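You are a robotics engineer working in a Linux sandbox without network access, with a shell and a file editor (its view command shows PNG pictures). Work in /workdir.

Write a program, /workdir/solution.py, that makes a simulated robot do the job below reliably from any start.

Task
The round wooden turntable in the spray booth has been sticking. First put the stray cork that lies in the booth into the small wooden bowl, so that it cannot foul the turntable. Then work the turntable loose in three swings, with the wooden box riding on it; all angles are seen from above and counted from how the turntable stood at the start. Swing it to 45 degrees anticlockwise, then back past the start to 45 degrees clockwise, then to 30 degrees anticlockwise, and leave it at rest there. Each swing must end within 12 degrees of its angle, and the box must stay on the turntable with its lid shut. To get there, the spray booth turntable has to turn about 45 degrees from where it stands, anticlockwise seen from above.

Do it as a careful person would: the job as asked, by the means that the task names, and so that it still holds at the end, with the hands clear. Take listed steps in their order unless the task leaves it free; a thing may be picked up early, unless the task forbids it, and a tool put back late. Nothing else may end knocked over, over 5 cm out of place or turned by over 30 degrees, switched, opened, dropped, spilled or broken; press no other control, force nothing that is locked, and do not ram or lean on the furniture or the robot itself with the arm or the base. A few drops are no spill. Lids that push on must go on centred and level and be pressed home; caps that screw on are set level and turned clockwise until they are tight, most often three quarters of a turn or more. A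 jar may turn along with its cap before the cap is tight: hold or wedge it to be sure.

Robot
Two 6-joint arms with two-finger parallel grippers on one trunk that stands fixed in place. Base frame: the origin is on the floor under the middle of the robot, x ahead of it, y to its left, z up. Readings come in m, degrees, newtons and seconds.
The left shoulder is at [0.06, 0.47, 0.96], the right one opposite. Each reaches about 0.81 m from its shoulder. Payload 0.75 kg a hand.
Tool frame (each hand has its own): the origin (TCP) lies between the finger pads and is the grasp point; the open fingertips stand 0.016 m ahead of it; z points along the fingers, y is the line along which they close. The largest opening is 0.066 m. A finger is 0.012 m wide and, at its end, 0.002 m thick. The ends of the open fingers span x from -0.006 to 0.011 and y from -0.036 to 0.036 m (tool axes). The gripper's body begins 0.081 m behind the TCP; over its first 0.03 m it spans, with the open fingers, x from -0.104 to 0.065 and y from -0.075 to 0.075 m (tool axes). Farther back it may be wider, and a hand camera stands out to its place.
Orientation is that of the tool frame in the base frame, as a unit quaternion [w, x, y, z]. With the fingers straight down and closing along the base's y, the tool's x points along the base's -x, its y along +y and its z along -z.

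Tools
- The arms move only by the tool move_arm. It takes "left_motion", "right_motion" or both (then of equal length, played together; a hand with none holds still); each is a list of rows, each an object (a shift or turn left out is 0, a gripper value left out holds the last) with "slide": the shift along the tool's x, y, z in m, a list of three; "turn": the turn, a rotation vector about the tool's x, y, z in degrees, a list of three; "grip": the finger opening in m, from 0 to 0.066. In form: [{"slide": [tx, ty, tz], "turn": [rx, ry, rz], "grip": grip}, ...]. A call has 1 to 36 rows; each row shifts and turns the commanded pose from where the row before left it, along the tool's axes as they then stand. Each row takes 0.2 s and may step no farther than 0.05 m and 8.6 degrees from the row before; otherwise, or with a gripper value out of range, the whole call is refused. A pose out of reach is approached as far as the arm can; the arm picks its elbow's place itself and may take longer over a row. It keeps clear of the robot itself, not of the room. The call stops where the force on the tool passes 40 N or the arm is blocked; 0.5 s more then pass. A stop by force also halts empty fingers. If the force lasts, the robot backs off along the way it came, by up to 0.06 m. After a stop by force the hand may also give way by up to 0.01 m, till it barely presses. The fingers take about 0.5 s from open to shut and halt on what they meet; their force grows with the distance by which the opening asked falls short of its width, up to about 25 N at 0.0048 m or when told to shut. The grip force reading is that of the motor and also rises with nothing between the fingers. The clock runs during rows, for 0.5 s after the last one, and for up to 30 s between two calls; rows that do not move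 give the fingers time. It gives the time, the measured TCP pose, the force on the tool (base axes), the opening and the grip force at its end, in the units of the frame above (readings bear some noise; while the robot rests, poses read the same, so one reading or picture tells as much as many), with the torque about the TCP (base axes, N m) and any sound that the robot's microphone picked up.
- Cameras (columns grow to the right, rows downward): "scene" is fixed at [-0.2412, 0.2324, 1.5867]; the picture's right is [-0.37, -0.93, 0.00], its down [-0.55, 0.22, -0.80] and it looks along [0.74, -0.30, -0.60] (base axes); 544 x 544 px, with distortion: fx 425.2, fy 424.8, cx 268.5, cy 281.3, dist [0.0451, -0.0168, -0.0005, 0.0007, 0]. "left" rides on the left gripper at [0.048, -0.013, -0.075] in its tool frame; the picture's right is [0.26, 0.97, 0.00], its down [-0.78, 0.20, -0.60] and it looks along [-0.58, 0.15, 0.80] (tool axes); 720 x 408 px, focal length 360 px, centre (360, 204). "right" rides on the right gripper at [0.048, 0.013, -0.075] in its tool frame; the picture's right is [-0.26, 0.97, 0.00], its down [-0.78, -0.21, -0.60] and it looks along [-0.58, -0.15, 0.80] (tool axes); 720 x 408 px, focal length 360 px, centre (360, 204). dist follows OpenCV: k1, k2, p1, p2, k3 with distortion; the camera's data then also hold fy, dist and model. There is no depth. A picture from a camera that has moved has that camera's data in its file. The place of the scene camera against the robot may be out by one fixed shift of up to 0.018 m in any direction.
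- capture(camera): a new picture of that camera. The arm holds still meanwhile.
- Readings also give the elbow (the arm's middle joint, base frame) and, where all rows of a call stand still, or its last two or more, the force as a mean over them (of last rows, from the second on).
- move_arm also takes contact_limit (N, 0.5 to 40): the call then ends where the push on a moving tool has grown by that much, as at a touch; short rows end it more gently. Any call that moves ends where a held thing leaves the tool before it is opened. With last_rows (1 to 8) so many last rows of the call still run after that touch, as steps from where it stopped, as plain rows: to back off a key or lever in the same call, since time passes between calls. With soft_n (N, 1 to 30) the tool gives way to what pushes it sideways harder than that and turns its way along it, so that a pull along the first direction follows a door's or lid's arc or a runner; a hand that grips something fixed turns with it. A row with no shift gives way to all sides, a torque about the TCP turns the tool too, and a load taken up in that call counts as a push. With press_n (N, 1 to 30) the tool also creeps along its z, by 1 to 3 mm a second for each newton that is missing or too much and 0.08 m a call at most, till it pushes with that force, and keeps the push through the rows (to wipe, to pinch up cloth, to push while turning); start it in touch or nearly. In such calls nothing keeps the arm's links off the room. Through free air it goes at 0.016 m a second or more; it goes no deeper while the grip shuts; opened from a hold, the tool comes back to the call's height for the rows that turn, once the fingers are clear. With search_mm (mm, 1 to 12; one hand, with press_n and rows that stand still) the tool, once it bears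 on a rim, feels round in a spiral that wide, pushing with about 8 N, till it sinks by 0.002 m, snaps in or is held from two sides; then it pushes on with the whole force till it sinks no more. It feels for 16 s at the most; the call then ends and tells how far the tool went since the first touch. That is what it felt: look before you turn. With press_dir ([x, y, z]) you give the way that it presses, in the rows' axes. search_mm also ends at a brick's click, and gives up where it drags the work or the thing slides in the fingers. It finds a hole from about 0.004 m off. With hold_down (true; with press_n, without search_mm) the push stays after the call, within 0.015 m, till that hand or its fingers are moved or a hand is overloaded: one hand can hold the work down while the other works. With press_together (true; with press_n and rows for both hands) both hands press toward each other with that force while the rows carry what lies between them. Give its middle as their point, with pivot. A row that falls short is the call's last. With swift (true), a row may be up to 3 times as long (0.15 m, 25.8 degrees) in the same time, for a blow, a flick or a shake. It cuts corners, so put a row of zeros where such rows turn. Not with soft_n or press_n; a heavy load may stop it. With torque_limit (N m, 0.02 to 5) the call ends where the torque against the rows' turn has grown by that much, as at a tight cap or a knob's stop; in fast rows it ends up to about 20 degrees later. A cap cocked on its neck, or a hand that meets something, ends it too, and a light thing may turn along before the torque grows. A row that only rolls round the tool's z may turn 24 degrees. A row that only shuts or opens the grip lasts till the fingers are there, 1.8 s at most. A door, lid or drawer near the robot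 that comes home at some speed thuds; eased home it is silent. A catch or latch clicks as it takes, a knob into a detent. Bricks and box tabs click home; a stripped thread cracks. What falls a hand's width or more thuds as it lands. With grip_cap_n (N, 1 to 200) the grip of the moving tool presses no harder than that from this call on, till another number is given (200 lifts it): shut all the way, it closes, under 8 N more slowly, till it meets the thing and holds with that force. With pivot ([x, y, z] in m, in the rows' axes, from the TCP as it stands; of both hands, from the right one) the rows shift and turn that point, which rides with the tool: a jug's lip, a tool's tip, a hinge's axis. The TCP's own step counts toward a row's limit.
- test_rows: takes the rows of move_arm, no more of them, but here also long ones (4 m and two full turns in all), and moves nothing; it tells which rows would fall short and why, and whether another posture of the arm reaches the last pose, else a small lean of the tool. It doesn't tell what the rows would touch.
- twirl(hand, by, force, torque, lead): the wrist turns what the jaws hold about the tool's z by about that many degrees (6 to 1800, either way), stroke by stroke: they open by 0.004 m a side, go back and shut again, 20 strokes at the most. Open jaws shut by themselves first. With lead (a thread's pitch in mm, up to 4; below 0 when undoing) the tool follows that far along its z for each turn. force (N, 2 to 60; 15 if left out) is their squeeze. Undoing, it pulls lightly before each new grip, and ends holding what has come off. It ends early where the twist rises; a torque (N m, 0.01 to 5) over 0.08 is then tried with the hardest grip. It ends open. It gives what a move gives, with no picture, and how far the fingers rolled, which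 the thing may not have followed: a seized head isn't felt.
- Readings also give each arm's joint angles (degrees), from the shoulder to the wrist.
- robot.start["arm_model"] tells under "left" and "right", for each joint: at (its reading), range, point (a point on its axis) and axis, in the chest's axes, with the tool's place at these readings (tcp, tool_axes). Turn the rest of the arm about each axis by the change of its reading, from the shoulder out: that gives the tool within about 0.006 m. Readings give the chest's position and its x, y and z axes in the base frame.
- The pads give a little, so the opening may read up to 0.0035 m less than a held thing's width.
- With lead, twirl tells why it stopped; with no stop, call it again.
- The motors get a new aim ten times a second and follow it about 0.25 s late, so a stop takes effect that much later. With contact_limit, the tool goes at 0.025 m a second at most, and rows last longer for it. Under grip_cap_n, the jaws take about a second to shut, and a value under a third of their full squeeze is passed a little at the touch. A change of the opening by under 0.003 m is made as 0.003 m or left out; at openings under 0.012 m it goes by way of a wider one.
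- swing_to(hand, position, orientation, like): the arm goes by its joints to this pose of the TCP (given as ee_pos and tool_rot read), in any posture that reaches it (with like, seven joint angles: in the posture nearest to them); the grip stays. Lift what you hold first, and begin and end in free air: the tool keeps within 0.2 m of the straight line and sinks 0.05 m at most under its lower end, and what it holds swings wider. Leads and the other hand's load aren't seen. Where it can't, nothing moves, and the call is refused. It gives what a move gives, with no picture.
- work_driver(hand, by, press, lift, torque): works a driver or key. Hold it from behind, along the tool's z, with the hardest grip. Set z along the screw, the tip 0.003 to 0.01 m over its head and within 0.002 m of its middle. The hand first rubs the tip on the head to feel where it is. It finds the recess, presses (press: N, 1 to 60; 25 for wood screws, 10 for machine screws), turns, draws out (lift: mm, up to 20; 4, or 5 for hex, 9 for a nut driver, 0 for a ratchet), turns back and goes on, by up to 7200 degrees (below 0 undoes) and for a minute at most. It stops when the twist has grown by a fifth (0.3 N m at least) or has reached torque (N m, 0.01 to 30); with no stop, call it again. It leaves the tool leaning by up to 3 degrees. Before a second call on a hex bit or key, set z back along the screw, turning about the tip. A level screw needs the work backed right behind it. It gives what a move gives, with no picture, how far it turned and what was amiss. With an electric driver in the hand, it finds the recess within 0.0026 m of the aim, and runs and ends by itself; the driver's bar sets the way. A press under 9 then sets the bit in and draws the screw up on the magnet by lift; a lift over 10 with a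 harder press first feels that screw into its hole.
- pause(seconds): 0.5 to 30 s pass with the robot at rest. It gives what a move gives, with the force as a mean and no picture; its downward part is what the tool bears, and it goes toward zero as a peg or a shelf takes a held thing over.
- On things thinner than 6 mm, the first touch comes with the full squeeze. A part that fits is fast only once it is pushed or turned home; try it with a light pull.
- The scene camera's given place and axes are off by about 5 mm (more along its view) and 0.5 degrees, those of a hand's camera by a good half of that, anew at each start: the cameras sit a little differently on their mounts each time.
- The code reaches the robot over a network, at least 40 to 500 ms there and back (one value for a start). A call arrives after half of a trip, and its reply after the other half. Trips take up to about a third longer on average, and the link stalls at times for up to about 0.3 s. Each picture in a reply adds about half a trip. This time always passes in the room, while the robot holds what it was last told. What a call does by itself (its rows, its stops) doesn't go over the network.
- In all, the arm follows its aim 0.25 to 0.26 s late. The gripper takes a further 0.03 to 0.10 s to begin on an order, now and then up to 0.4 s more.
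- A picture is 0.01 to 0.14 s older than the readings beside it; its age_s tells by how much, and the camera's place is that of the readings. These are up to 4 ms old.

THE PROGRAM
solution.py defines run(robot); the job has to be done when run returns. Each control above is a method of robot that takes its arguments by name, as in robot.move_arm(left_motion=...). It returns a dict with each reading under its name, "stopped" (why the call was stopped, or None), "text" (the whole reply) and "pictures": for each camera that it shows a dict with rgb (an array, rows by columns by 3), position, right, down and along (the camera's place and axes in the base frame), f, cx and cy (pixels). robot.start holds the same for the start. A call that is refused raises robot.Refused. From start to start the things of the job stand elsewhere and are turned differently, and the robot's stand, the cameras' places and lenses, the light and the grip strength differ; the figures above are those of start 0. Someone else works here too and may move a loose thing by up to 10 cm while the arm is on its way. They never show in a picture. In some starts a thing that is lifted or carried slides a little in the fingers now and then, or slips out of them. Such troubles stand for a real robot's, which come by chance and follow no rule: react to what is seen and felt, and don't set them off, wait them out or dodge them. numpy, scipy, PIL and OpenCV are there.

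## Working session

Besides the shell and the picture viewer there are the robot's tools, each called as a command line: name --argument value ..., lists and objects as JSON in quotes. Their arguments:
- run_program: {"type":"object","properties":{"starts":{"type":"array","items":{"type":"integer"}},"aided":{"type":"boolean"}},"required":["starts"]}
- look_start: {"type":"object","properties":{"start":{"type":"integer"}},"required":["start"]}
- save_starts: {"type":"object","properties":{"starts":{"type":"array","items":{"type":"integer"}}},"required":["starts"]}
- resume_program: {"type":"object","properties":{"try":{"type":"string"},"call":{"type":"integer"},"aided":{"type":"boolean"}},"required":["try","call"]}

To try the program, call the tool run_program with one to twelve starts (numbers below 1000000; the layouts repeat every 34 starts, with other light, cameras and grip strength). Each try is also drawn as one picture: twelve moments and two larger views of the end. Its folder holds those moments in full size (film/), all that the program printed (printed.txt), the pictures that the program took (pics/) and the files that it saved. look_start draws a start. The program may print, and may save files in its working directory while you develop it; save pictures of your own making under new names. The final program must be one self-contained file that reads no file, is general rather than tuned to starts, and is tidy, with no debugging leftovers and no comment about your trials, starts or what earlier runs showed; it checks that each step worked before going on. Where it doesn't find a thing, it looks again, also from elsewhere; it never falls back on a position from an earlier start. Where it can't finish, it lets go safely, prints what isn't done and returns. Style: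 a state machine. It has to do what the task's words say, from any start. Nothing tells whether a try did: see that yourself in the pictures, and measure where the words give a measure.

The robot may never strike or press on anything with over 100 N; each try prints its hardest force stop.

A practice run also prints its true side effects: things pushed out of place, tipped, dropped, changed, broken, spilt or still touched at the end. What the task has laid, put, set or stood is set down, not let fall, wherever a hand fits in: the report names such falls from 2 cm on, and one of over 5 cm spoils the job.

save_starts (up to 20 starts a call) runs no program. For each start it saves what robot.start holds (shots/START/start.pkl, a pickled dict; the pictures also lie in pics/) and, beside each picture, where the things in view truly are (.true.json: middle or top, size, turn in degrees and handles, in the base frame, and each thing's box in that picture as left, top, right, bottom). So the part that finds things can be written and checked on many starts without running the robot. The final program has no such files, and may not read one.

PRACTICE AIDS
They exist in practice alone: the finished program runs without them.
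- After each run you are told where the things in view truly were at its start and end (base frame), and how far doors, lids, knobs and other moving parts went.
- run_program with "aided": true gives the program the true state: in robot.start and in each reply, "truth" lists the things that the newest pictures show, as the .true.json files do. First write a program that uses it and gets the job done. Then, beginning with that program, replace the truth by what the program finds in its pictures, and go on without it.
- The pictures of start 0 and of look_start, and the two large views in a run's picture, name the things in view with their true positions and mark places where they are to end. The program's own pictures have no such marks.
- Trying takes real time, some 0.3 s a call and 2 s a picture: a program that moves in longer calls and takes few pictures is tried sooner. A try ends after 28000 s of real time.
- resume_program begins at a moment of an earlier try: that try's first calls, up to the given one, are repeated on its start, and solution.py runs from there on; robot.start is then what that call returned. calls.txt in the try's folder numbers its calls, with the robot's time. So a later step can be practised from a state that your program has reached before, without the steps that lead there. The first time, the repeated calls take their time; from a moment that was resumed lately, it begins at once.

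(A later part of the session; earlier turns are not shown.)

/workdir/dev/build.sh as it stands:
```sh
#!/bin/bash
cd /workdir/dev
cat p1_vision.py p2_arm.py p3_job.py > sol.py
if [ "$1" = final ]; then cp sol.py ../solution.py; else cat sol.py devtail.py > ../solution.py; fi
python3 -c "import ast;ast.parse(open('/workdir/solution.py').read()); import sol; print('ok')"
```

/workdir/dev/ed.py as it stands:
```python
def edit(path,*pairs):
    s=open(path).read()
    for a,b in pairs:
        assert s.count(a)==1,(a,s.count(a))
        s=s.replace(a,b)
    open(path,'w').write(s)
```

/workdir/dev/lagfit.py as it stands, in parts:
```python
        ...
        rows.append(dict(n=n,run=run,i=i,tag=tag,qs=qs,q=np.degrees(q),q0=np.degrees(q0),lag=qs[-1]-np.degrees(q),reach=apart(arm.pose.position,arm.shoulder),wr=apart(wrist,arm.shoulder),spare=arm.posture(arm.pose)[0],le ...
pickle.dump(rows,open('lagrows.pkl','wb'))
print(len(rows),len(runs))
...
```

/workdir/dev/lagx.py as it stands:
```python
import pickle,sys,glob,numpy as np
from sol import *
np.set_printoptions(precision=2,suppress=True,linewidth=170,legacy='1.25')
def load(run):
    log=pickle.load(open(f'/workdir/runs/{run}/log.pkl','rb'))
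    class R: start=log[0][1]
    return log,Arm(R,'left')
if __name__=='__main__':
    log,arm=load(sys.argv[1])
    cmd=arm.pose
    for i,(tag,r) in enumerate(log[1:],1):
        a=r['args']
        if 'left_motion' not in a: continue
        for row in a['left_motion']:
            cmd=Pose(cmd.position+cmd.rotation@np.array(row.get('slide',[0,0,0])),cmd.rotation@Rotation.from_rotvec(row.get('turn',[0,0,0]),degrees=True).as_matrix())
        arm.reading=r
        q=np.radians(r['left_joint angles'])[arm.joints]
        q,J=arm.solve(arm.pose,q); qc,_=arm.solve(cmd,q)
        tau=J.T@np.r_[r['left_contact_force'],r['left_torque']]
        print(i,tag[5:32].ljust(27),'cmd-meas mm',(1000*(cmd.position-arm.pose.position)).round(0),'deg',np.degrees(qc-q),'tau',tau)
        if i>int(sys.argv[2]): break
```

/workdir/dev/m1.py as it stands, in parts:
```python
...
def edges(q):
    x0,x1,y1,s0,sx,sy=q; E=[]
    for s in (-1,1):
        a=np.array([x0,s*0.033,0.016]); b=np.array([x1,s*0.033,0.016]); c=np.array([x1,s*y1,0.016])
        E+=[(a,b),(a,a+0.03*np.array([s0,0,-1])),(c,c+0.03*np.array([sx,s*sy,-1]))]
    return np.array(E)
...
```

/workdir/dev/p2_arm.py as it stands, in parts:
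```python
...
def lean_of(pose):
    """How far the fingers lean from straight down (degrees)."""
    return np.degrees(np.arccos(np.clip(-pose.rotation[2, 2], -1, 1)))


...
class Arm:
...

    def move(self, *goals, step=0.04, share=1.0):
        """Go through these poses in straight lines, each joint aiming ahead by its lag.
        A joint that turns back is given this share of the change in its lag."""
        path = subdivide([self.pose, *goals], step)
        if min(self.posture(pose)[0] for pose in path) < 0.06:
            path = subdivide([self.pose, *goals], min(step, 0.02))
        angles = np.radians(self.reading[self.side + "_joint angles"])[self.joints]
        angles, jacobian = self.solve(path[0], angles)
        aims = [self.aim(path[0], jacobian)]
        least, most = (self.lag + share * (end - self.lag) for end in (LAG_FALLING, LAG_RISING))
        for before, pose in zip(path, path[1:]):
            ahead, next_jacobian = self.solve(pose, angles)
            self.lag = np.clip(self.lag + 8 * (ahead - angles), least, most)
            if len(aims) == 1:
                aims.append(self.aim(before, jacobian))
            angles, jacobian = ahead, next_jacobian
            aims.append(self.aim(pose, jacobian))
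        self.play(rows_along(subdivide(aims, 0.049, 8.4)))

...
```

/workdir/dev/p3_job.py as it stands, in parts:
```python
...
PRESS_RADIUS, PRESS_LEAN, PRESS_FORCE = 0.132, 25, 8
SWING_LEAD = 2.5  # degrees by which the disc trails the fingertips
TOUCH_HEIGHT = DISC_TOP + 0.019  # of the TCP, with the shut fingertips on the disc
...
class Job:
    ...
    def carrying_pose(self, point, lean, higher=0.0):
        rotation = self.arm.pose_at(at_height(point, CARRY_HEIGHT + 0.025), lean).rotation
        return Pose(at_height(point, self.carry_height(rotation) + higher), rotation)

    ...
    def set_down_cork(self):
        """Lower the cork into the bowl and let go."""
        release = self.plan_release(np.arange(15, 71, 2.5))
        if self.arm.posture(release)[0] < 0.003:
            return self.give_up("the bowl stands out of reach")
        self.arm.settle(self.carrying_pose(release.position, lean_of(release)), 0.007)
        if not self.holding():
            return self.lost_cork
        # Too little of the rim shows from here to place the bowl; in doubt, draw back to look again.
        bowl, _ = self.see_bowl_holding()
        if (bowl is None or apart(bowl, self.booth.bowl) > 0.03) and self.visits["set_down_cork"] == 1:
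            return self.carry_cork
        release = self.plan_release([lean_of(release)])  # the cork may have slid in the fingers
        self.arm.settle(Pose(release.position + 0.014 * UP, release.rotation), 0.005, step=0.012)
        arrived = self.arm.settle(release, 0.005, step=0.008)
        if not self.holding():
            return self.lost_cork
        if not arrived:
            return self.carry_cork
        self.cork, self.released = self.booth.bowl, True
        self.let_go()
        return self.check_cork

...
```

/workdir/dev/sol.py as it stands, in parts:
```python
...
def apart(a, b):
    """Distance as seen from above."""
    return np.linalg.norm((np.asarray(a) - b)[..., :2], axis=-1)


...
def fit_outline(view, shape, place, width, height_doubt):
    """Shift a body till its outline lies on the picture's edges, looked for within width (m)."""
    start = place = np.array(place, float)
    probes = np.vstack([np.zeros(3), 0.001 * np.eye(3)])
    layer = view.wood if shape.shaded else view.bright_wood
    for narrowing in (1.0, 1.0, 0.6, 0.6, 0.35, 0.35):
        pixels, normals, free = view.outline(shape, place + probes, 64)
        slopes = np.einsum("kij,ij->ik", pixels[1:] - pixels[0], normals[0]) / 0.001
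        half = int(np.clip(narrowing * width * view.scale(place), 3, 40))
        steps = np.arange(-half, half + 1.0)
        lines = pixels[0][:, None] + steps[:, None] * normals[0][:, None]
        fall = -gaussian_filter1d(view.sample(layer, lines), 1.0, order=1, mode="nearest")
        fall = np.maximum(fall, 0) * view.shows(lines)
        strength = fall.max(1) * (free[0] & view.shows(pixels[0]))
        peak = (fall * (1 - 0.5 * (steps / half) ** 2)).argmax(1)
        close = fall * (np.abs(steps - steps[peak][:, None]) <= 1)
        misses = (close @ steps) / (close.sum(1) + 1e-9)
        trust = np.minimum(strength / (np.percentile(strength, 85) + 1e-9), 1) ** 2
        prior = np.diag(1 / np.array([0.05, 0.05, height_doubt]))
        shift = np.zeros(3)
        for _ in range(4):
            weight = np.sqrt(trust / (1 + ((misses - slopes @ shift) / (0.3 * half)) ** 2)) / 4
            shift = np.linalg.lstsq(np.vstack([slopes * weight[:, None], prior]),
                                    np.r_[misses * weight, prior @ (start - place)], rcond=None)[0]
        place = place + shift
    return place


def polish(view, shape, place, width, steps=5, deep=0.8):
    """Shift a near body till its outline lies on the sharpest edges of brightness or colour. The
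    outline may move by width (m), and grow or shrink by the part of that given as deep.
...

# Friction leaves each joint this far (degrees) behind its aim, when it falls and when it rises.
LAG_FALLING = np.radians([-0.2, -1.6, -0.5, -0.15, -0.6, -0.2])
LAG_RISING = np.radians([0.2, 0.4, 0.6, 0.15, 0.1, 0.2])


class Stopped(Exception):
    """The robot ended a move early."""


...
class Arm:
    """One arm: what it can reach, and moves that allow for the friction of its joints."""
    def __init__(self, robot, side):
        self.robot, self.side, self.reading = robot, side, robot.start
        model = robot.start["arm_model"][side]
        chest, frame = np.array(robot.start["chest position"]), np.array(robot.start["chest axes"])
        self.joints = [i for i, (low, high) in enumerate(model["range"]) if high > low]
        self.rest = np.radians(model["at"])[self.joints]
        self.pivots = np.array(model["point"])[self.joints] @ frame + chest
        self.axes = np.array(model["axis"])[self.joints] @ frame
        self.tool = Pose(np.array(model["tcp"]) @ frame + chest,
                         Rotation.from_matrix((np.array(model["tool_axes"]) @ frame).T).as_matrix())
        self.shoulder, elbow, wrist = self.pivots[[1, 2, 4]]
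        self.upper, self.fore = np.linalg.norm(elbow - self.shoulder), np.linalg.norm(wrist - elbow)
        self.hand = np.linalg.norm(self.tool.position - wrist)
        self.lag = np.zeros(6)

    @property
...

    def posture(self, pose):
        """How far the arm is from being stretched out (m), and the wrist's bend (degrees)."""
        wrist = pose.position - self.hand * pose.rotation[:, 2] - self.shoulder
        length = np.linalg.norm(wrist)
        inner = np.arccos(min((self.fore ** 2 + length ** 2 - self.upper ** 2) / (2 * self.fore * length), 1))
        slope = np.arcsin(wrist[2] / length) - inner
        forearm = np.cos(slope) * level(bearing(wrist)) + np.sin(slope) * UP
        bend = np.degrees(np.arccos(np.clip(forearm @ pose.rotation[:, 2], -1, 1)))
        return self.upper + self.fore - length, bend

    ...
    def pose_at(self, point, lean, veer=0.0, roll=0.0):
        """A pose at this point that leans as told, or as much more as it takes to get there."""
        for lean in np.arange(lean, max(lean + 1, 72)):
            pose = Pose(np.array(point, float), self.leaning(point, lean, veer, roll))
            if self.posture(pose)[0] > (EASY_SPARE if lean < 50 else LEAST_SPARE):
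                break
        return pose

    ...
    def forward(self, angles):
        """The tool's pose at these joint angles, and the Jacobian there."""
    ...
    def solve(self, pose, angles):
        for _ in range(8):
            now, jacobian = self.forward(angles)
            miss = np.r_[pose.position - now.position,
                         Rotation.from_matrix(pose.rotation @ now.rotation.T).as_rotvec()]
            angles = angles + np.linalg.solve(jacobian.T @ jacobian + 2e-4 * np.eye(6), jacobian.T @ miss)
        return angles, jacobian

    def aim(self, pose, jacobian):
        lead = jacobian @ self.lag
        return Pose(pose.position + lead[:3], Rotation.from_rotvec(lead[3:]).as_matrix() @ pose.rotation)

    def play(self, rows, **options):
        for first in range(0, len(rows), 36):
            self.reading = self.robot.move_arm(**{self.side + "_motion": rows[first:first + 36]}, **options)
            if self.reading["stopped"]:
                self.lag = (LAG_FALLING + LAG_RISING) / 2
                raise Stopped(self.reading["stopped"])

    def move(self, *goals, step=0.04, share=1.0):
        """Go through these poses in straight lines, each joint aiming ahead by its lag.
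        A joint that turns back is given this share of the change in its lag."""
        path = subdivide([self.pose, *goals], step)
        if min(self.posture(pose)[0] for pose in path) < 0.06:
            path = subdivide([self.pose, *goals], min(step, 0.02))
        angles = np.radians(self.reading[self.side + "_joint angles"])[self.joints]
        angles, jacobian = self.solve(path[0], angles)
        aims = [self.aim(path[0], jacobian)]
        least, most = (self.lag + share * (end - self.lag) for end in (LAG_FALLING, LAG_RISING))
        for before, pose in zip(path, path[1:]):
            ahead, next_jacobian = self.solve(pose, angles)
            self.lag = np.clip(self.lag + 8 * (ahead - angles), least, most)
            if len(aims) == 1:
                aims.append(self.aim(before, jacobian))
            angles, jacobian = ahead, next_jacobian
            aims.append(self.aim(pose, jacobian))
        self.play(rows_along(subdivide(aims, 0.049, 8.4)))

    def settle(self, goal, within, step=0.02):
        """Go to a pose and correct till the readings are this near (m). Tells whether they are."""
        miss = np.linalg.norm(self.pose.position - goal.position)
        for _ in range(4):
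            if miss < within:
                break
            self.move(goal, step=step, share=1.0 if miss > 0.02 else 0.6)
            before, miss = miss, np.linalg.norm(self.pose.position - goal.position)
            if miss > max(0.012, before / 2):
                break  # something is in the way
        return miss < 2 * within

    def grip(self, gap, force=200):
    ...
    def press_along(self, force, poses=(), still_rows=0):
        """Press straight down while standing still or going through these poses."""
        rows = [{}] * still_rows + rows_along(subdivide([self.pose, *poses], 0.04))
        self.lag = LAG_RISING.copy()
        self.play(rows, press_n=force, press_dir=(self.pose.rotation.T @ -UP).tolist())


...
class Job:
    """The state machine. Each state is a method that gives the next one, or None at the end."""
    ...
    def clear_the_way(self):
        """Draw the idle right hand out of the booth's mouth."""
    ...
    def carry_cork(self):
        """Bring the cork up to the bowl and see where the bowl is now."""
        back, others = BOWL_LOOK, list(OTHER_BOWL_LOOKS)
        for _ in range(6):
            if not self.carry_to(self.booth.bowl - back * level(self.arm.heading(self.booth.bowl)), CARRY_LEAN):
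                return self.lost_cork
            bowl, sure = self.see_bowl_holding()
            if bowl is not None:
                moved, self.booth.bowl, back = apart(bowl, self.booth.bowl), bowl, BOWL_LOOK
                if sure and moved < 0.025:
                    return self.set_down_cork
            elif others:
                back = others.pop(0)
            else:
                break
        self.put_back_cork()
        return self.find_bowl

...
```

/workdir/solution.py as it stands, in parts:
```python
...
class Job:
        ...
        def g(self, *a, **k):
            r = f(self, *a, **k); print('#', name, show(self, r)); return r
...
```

```bash
cd /workdir/dev && cat > lagsim.py <<'E'
from lagx import *
rows=pickle.load(open('lagrows.pkl','rb'))
_,arm=load(rows[0]['run']); arms={}
def edges_old(r): return np.degrees(LAG_FALLING),np.degrees(LAG_RISING)
def edges_new(r):
    x=r-0.3
    return np.array([-.2,-1.03-6.1*x,-.55+0.6*x,-.15,-.45-1.2*x,-.2]),np.array([.2,.62-1.6*x,.4+1.1*x,.15,.35-1.5*x,.2])
def reach(arm,q):
    p,J=arm.forward(np.radians(q)); return apart(p.position-arm.hand*p.rotation[:,2],arm.shoulder),J
def sim(edges,sync):
    out=[]
    prev=None
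    for r in rows:
        if r['run'] not in arms: arms[r['run']]=load(r['run'])[1]
        arm=arms[r['run']]
        if 'rr' not in r:
            r['rr']=[reach(arm,q)[0] for q in r['qs']]; r['J']=reach(arm,r['q'])[1]
        if prev is None or prev['run']!=r['run']:
            lag=np.zeros(6); prev=r
            for a,b,rr in zip(r['qs'],r['qs'][1:],r['rr'][1:]): lag=np.clip(lag+b-a,*edges(rr))
            continue
        true=prev['lag']
        lo,hi=edges(r['rr'][0])
        lag=np.clip(lag+sync*(true-lag),lo,hi) if not callable(sync) else sync(lag,true,lo,hi)
        off=true-lag
        for a,b,rr in zip(r['qs'],r['qs'][1:],r['rr'][1:]): lag=np.clip(lag+b-a,*edges(rr))
        e=r['J'][:3]@np.radians(lag+off-r['lag'])
        prev=r
        if not r['grip']: out.append((r['wr'],'set_down' in r['tag'] or 'carry' in r['tag'],*(1000*e)))
    return np.array(out)
def report(name,o):
    s=''
    for m in (o[:,0]<0.45,(o[:,0]>=0.45)&(o[:,1]==0),(o[:,1]==1)):
        n=np.linalg.norm(o[m,2:],axis=1); s+=f' | n={m.sum()} rms {np.sqrt((n**2).mean()):.1f} p95 {np.percentile(n,95):.1f} max {n.max():.1f} z {o[m,4].mean():+.1f}'
    print(name.ljust(14),s)
if __name__=='__main__':
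    report('old',sim(edges_old,0))
    report('new',sim(edges_new,0))
    report('new sync .5',sim(edges_new,.5))
    report('new sync 1',sim(edges_new,1))
    report('dead .5',sim(edges_new,lambda lag,t,lo,hi:np.clip(np.clip(lag,t-.5,t+.5),lo,hi)))
E
python3 lagsim.py
```

```text
old             | n=398 rms 4.2 p95 8.3 max 12.8 z +0.2 | n=410 rms 5.4 p95 9.4 max 15.7 z -0.8 | n=377 rms 5.3 p95 10.5 max 16.2 z -1.3
new             | n=398 rms 2.9 p95 4.9 max 9.2 z -0.2 | n=410 rms 3.4 p95 6.1 max 8.8 z +0.3 | n=377 rms 3.3 p95 6.0 max 12.7 z -0.2
new sync .5     | n=398 rms 2.3 p95 4.0 max 6.5 z -0.0 | n=410 rms 2.8 p95 5.3 max 8.9 z +0.5 | n=377 rms 2.7 p95 5.1 max 10.9 z -0.2
new sync 1      | n=398 rms 2.5 p95 4.5 max 7.2 z +0.1 | n=410 rms 2.9 p95 5.5 max 11.4 z +0.6 | n=377 rms 3.1 p95 6.2 max 11.1 z -0.2
dead .5         | n=398 rms 2.6 p95 4.5 max 6.4 z -0.1 | n=410 rms 3.2 p95 5.6 max 8.4 z +0.5 | n=377 rms 3.1 p95 5.6 max 12.1 z +0.3
```

```bash
cd /workdir/dev && cp p2_arm.py p2_arm_v5.py && cp p3_job.py p3_job_v5.py && python3 - <<'E'
from ed import edit
edit('p2_arm.py',
('''# Friction leaves each joint this far (degrees) behind its aim, when it falls and when it rises.
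LAG_FALLING = np.radians([-0.2, -1.6, -0.5, -0.15, -0.6, -0.2])
LAG_RISING = np.radians([0.2, 0.4, 0.6, 0.15, 0.1, 0.2])
''','''# Friction and weight leave each joint this far behind its aim, when its angle falls and when it
# rises. The first pair holds with the wrist 0.3 m out from the shoulder; the second is added per metre more.
LAGS = np.radians([[-0.2, -1.03, -0.55, -0.15, -0.45, -0.2], [0.2, 0.62, 0.4, 0.15, 0.35, 0.2]])
LAGS_PER_METRE = np.radians([[0, -6.1, 0.6, 0, -1.2, 0], [0, -1.6, 1.1, 0, -1.5, 0]])
'''),
('''    def posture(self, pose):
        """How far the arm is from being stretched out (m), and the wrist's bend (degrees)."""
        wrist = pose.position - self.hand * pose.rotation[:, 2] - self.shoulder
''','''    def wrist(self, pose):
        """The wrist's place, from the shoulder."""
        return pose.position - self.hand * pose.rotation[:, 2] - self.shoulder

    def posture(self, pose):
        """How far the arm is from being stretched out (m), and the wrist's bend (degrees)."""
        wrist = self.wrist(pose)
'''),
('''    def aim(self, pose, jacobian):
''','''    def lag_limits(self, pose):
        return LAGS + (apart(self.wrist(pose), 0) - 0.3) * LAGS_PER_METRE

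    def aim(self, pose, jacobian):
'''),
('''                self.lag = (LAG_FALLING + LAG_RISING) / 2
''','''                self.lag = np.zeros(6)
'''),
('''        aims = [self.aim(path[0], jacobian)]
        least, most = (self.lag + share * (end - self.lag) for end in (LAG_FALLING, LAG_RISING))
        for before, pose in zip(path, path[1:]):
            ahead, next_jacobian = self.solve(pose, angles)
''','''        aims, first_lag = [self.aim(path[0], jacobian)], self.lag
        for before, pose in zip(path, path[1:]):
            ahead, next_jacobian = self.solve(pose, angles)
            least, most = first_lag + share * (self.lag_limits(pose) - first_lag)
'''),
('''        miss = np.linalg.norm(self.pose.position - goal.position)
        for _ in range(4):
            if miss < within:
                break
            self.move(goal, step=step, share=1.0 if miss > 0.02 else 0.6)
            before, miss = miss, np.linalg.norm(self.pose.position - goal.position)
            if miss > max(0.012, before / 2):
                break  # something is in the way
        return miss < 2 * within
''','''        for _ in range(4):
            way = goal.position - self.pose.position
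            length = np.linalg.norm(way)
            if length < within:
                break
            self.move(goal, step=step, share=1.0 if length > 0.02 else SHARE)
            if (goal.position - self.pose.position) @ way / length > max(0.012, length / 2):
                break  # it fell short, so something is in the way
        return np.linalg.norm(goal.position - self.pose.position) < 2 * within
'''),
('''        self.lag = LAG_RISING.copy()
''','''        self.lag = self.lag_limits(self.pose)[1]
'''),
('''class Stopped(Exception):''','''SHARE = 0.6


class Stopped(Exception):'''))
E
./build.sh && cat sol.py > ../solution.py && cat >> ../solution.py <<'E'


def run(robot):
    global SHARE, LAGS, LAGS_PER_METRE
    job = Job(robot); job.clear_the_way(); arm = job.arm
    new = (LAGS, LAGS_PER_METRE)
    old = (np.radians([[-0.2, -1.6, -0.5, -0.15, -0.6, -0.2], [0.2, 0.4, 0.6, 0.15, 0.1, 0.2]]), 0*LAGS)
    base = np.array([0.63, 0.06, 1.05])
    errs = []
    mv = Arm.move
    def move(self, *g, **k):
        mv(self, *g, **k); errs.append(1000*np.linalg.norm(self.pose.position-g[-1].position))
    Arm.move = move
    for name, model, share in (('old', old, 0.6), ('new', new, 0.6), ('new', new, 0.8), ('new', new, 1.0)):
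        LAGS, LAGS_PER_METRE = model; SHARE = share
        arm.move(arm.pose_at(np.array([0.42, 0.2, 1.14]), 20)); arm.move(arm.pose_at(base, 45))
        rng = np.random.default_rng(1); res = []
        for _ in range(30):
            errs.clear()
            arm.settle(arm.pose_at(base + rng.uniform(-1, 1, 3)*(0.012, 0.012, 0.02), 45), 0.005, step=0.012)
            if errs: res.append((errs[0], len(errs), errs[-1], max(errs)))
        res = np.array(res)
        print(name, share, 'first rms %.1f moves %.2f last rms %.1f max %.1f worst %.1f' % (np.sqrt((res[:, 0]**2).mean()), res[:, 1].mean(), np.sqrt((res[:, 2]**2).mean()), res[:, 2].max(), res[:, 3].max()), 'spare %.3f' % arm.posture(arm.pose)[0])
E
```

```text
ok
```

run_program --starts '[10201,240,262]' --aided true

```text
start 10201: the program crashed; ended at 108 s after 84 calls; force stops 1, the hardest at 40 N; side effects: none; picture: runs/035_start10201/film.png
truly, at the start (base frame, m): bottle cork middle [0.492, 0.167, 0.887], turned 138.0 degrees; nut bowl middle [0.607, -0.007, 0.891], turned 122.0 degrees; spray booth turntable middle [0.69, 0.25, 0.906], turned to 0.0 degrees (shut 0.0, open 360.0); settled paint tin middle [0.47, -0.45, 0.927], turned -90.0 degrees; spray booth fan switch middle [0.381, -0.18, 1.156], turned to -0.0 degrees (shut 0.0, open 50.0); tin shaker door middle [0.679, -0.454, 1.101], turned to 0.0 degrees (shut 0.0, open 110.0); keepsake box lid middle [0.688, 0.25, 0.996], turned to -0.0 degrees (shut 0.0, open 100.0); keepsake box middle [0.69, 0.25, 0.954], turned -90.0 degrees
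truly, at the end (base frame, m): bottle cork middle [0.492, 0.167, 0.887], turned 138.0 degrees; nut bowl middle [0.607, -0.007, 0.891], turned 122.0 degrees; spray booth turntable middle [0.69, 0.25, 0.906], turned to 0.0 degrees (shut 0.0, open 360.0); keepsake box lid middle [0.688, 0.25, 0.996], turned to -0.0 degrees (shut 0.0, open 100.0); lacquer spray can button middle [0.83, -0.004, 1.06], slid to -0.0 (shut 0.0, open 0.003); keepsake box middle [0.69, 0.25, 0.954], turned -90.0 degrees; lacquer spray can middle [0.83, -0.004, 0.961], turned 90.0 degrees; settled paint tin middle [0.47, -0.45, 0.927], turned -90.0 degrees; spray booth fan switch middle [0.381, -0.18, 1.156], turned to -0.0 degrees (shut 0.0, open 50.0); tin shaker door middle [0.679, -0.454, 1.101], turned to 0.0 degrees (shut 0.0, open 110.0)
truly, parts that move: spray booth turntable turns from 0 (shut) to 360 (open) degrees: 0 at the start, 0 to 0 on the way, 0 at the end; spray booth fan switch turns from 0 (shut) to 50 (open) degrees: -0 at the start, -0 to -0 on the way, -0 at the end; tin shaker door turns from 0 (shut) to 110 (open) degrees: 0 at the start, 0 to 0 on the way, 0 at the end; keepsake box lid turns from 0 (shut) to 100 (open) degrees: -0 at the start, -0 to -0 on the way, -0 at the end; lacquer spray can button slides from 0 (shut) to 3 (open) mm: -0 at the start, -0 to -0 on the way, -0 at the end
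old 0.6 first rms 8.4 moves 1.67 last rms 4.8 max 16.2 worst 16.2 spare 0.021
Traceback (most recent call last):
  File "solution.py", line 1332, in run
    arm.settle(arm.pose_at(base + rng.uniform(-1, 1, 3)*(0.012, 0.012, 0.02), 45), 0.005, step=0.012)
    ~~~~~~~~~~^^^^^^^^^^^^^^^^^^^^^^^^^^^^^^^^^^^^^^^^^^^^^^^^^^^^^^^^^^^^^^^^^^^^^^^^^^^^^^^^^^^^^^^
  File "solution.py", line 579, in settle
    self.move(goal, step=step, share=1.0 if length > 0.02 else SHARE)
    ~~~~~~~~~^^^^^^^^^^^^^^^^^^^^^^^^^^^^^^^^^^^^^^^^^^^^^^^^^^^^^^^^
  File "solution.py", line 1324, in move
    mv(self, *g, **k); errs.append(1000*np.linalg.norm(self.pose.position-g[-1].position))
    ~~^^^^^^^^^^^^^^^
  File "solution.py", line 570, in move
    self.play(rows_along(subdivide(aims, 0.049, 8.4)))
    ~~~~~~~~~^^^^^^^^^^^^^^^^^^^^^^^^^^^^^^^^^^^^^^^^^
  File "solution.py", line 551, in play
    raise Stopped(self.reading["stopped"])
<run_path>.Stopped: stopped in row 3 (left hand): the force on the tool passed its limit at 40 N (the readings are from after the stop); the commanded pose is now the measured one

start 240: the program ran to its end; ended at 248 s after 195 calls; force stops 0; side effects: none; picture: runs/035_start240/film.png
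truly, at the start (base frame, m): bottle cork middle [0.58, 0.046, 0.887], turned -115.0 degrees; nut bowl middle [0.577, -0.079, 0.891], turned -172.0 degrees; spray booth turntable middle [0.74, 0.25, 0.906], turned to 0.0 degrees (shut 0.0, open 360.0); spray booth fan switch middle [0.431, -0.18, 1.156], turned to -0.0 degrees (shut 0.0, open 50.0); drying rag middle [0.252, 0.61, 1.118], its own corners [[0.159, 0.601, 1.013], [0.343, 0.592, 1.031], [0.336, 0.626, 1.022], [0.15, 0.611, 1.04]], 14% lying open
truly, at the end (base frame, m): bottle cork middle [0.58, 0.046, 0.887], turned -115.0 degrees; nut bowl middle [0.577, -0.079, 0.891], turned -172.0 degrees; spray booth turntable middle [0.74, 0.25, 0.906], turned to 0.0 degrees (shut 0.0, open 360.0); keepsake box lid middle [0.738, 0.25, 0.996], turned to -0.0 degrees (shut 0.0, open 100.0); keepsake box middle [0.74, 0.25, 0.954], turned -90.0 degrees; lacquer spray can middle [0.847, -0.07, 0.961], turned 90.0 degrees; spray booth fan switch middle [0.431, -0.18, 1.156], turned to -0.0 degrees (shut 0.0, open 50.0); settled paint tin middle [0.52, -0.45, 0.927], turned -90.0 degrees
truly, parts that move: spray booth turntable turns from 0 (shut) to 360 (open) degrees: 0 at the start, 0 to 0 on the way, 0 at the end; spray booth fan switch turns from 0 (shut) to 50 (open) degrees: -0 at the start, -0 to -0 on the way, -0 at the end; keepsake box lid turns from 0 (shut) to 100 (open) degrees: -0 at the start, -0 to -0 on the way, -0 at the end
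old 0.6 first rms 9.5 moves 1.83 last rms 6.5 max 18.8 worst 18.8 spare 0.023
new 0.6 first rms 9.3 moves 1.60 last rms 6.2 max 22.4 worst 22.4 spare 0.022
new 0.8 first rms 5.5 moves 1.55 last rms 2.8 max 5.3 worst 10.4 spare 0.022
new 1.0 first rms 3.9 moves 1.23 last rms 2.8 max 4.8 worst 8.0 spare 0.023

start 262: the program ran to its end; ended at 280 s after 189 calls; force stops 0; side effects: none; picture: runs/035_start262/film.png
truly, at the start (base frame, m): bottle cork middle [0.479, 0.049, 0.887], turned 178.0 degrees; nut bowl middle [0.633, -0.012, 0.891], turned -169.0 degrees; spray booth turntable middle [0.74, 0.25, 0.906], turned to 0.0 degrees (shut 0.0, open 360.0); spray booth fan switch middle [0.431, -0.18, 1.156], turned to -0.0 degrees (shut 0.0, open 50.0); keepsake box lid middle [0.738, 0.25, 0.996], turned to -0.0 degrees (shut 0.0, open 100.0)
truly, at the end (base frame, m): bottle cork middle [0.479, 0.049, 0.887], turned 178.0 degrees; nut bowl middle [0.633, -0.012, 0.891], turned -169.0 degrees; spray booth turntable middle [0.74, 0.25, 0.906], turned to 0.0 degrees (shut 0.0, open 360.0); keepsake box lid middle [0.738, 0.25, 0.996], turned to -0.0 degrees (shut 0.0, open 100.0); keepsake box middle [0.74, 0.25, 0.954], turned -90.0 degrees; lacquer spray can button middle [0.824, -0.07, 1.06], slid to -0.0 (shut 0.0, open 0.003); lacquer spray can middle [0.824, -0.07, 0.961], turned 90.0 degrees; spray booth fan switch middle [0.431, -0.18, 1.156], turned to -0.0 degrees (shut 0.0, open 50.0); settled paint tin middle [0.52, -0.45, 0.927], turned -90.0 degrees
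truly, parts that move: spray booth turntable turns from 0 (shut) to 360 (open) degrees: 0 at the start, 0 to 0 on the way, 0 at the end; spray booth fan switch turns from 0 (shut) to 50 (open) degrees: -0 at the start, -0 to -0 on the way, -0 at the end; keepsake box lid turns from 0 (shut) to 100 (open) degrees: -0 at the start, -0 to -0 on the way, -0 at the end; lacquer spray can button slides from 0 (shut) to 3 (open) mm: -0 at the start, -0 to -0 on the way, -0 at the end
old 0.6 first rms 8.9 moves 1.63 last rms 5.2 max 15.5 worst 18.6 spare 0.022
new 0.6 first rms 6.6 moves 1.72 last rms 4.0 max 13.6 worst 14.3 spare 0.022
new 0.8 first rms 5.2 moves 1.45 last rms 3.4 max 5.0 worst 8.9 spare 0.022
new 1.0 first rms 4.3 moves 1.27 last rms 2.9 max 7.0 worst 13.4 spare 0.022
```

```bash
cd /workdir && python3 - <<'E'
import re,glob,numpy as np
look=[];hov=[]
for d in sorted(glob.glob('runs/02[1458]_*/trace.txt')):
    a=b=None
    for l in open(d):
        m=re.match(r'\d+ cap (carry_cork|set_down_cork)\S* \| cork \[\S+, \S+, (\S+)\]',l)
        if m:
            if m[1]=='carry_cork' and a is None: a=float(m[2])
            if m[1]=='set_down_cork' and b is None: b=float(m[2])
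    if a and b: look.append(a);hov.append(b)
print('look ',np.sort(np.round(1000*(np.array(look)-0.894))).astype(int))
print('hover',np.sort(np.round(1000*(np.array(hov)-0.894))).astype(int))
E
```

```text
look  [38 40 41 42 42 42 43 44 44 44 45 45 45 46 46 47 48 50 51 51 52 53 53 53
 53 53 53 54 55 56]
hover [35 40 42 43 43 45 45 45 45 46 46 47 47 47 47 49 49 49 49 50 50 50 50 50
 51 51 52 55 55 55]
```

```bash
cd /workdir/dev && python3 - <<'E'
from ed import edit
edit('p2_arm.py',
('''SHARE = 0.6


class Stopped''','''class Stopped'''),
('''    def move(self, *goals, step=0.04, share=1.0):
        """Go through these poses in straight lines, each joint aiming ahead by its lag.
        A joint that turns back is given this share of the change in its lag."""
''','''    def move(self, *goals, step=0.04):
        """Go through these poses in straight lines, each joint aiming ahead by its lag."""
'''),
('''        aims, first_lag = [self.aim(path[0], jacobian)], self.lag
''','''        aims = [self.aim(path[0], jacobian)]
'''),
('''            least, most = first_lag + share * (self.lag_limits(pose) - first_lag)
            self.lag = np.clip(self.lag + 8 * (ahead - angles), least, most)
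''','''            self.lag = np.clip(self.lag + 8 * (ahead - angles), *self.lag_limits(pose))
'''),
('''self.move(goal, step=step, share=1.0 if length > 0.02 else SHARE)''','''self.move(goal, step=step)'''))
edit('p3_job.py',
('''SWING_LEAD = 2.5''','''SWING_LEAD = 1.5'''),
('''        self.arm.settle(self.carrying_pose(release.position, lean_of(release)), 0.007)
''','''        self.arm.settle(self.carrying_pose(release.position, lean_of(release), higher=-0.008), 0.007)
'''))
E
./build.sh && sed -n '/^AMPLE_SPARE/,/^def lean_of/p;/def lag_limits/,/def press_along/p' p2_arm.py
```

```text
ok
AMPLE_SPARE, EASY_SPARE, LEAST_SPARE = 0.07, 0.03, 0.018

# Friction and weight leave each joint this far behind its aim, when its angle falls and when it
# rises. The first pair holds with the wrist 0.3 m out from the shoulder; the second is added per metre more.
LAGS = np.radians([[-0.2, -1.03, -0.55, -0.15, -0.45, -0.2], [0.2, 0.62, 0.4, 0.15, 0.35, 0.2]])
LAGS_PER_METRE = np.radians([[0, -6.1, 0.6, 0, -1.2, 0], [0, -1.6, 1.1, 0, -1.5, 0]])


class Stopped(Exception):
    """The robot ended a move early."""


def lean_of(pose):
    def lag_limits(self, pose):
        return LAGS + (apart(self.wrist(pose), 0) - 0.3) * LAGS_PER_METRE

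    def aim(self, pose, jacobian):
        lead = jacobian @ self.lag
        return Pose(pose.position + lead[:3], Rotation.from_rotvec(lead[3:]).as_matrix() @ pose.rotation)

    def play(self, rows, **options):
        for first in range(0, len(rows), 36):
            self.reading = self.robot.move_arm(**{self.side + "_motion": rows[first:first + 36]}, **options)
            if self.reading["stopped"]:
                self.lag = np.zeros(6)
                raise Stopped(self.reading["stopped"])

    def move(self, *goals, step=0.04):
        """Go through these poses in straight lines, each joint aiming ahead by its lag."""
        path = subdivide([self.pose, *goals], step)
        if min(self.posture(pose)[0] for pose in path) < 0.06:
            path = subdivide([self.pose, *goals], min(step, 0.02))
        angles = np.radians(self.reading[self.side + "_joint angles"])[self.joints]
        angles, jacobian = self.solve(path[0], angles)
        aims = [self.aim(path[0], jacobian)]
        for before, pose in zip(path, path[1:]):
            ahead, next_jacobian = self.solve(pose, angles)
            self.lag = np.clip(self.lag + 8 * (ahead - angles), *self.lag_limits(pose))
            if len(aims) == 1:
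                aims.append(self.aim(before, jacobian))
            angles, jacobian = ahead, next_jacobian
            aims.append(self.aim(pose, jacobian))
        self.play(rows_along(subdivide(aims, 0.049, 8.4)))

    def settle(self, goal, within, step=0.02):
        """Go to a pose and correct till the readings are this near (m). Tells whether they are."""
        for _ in range(4):
            way = goal.position - self.pose.position
            length = np.linalg.norm(way)
            if length < within:
                break
            self.move(goal, step=step)
            if (goal.position - self.pose.position) @ way / length > max(0.012, length / 2):
                break  # it fell short, so something is in the way
        return np.linalg.norm(goal.position - self.pose.position) < 2 * within

    def grip(self, gap, force=200):
        self.play([{"grip": float(np.clip(gap, 0, OPEN))}], grip_cap_n=force)

    def press_along(self, force, poses=(), still_rows=0):
```

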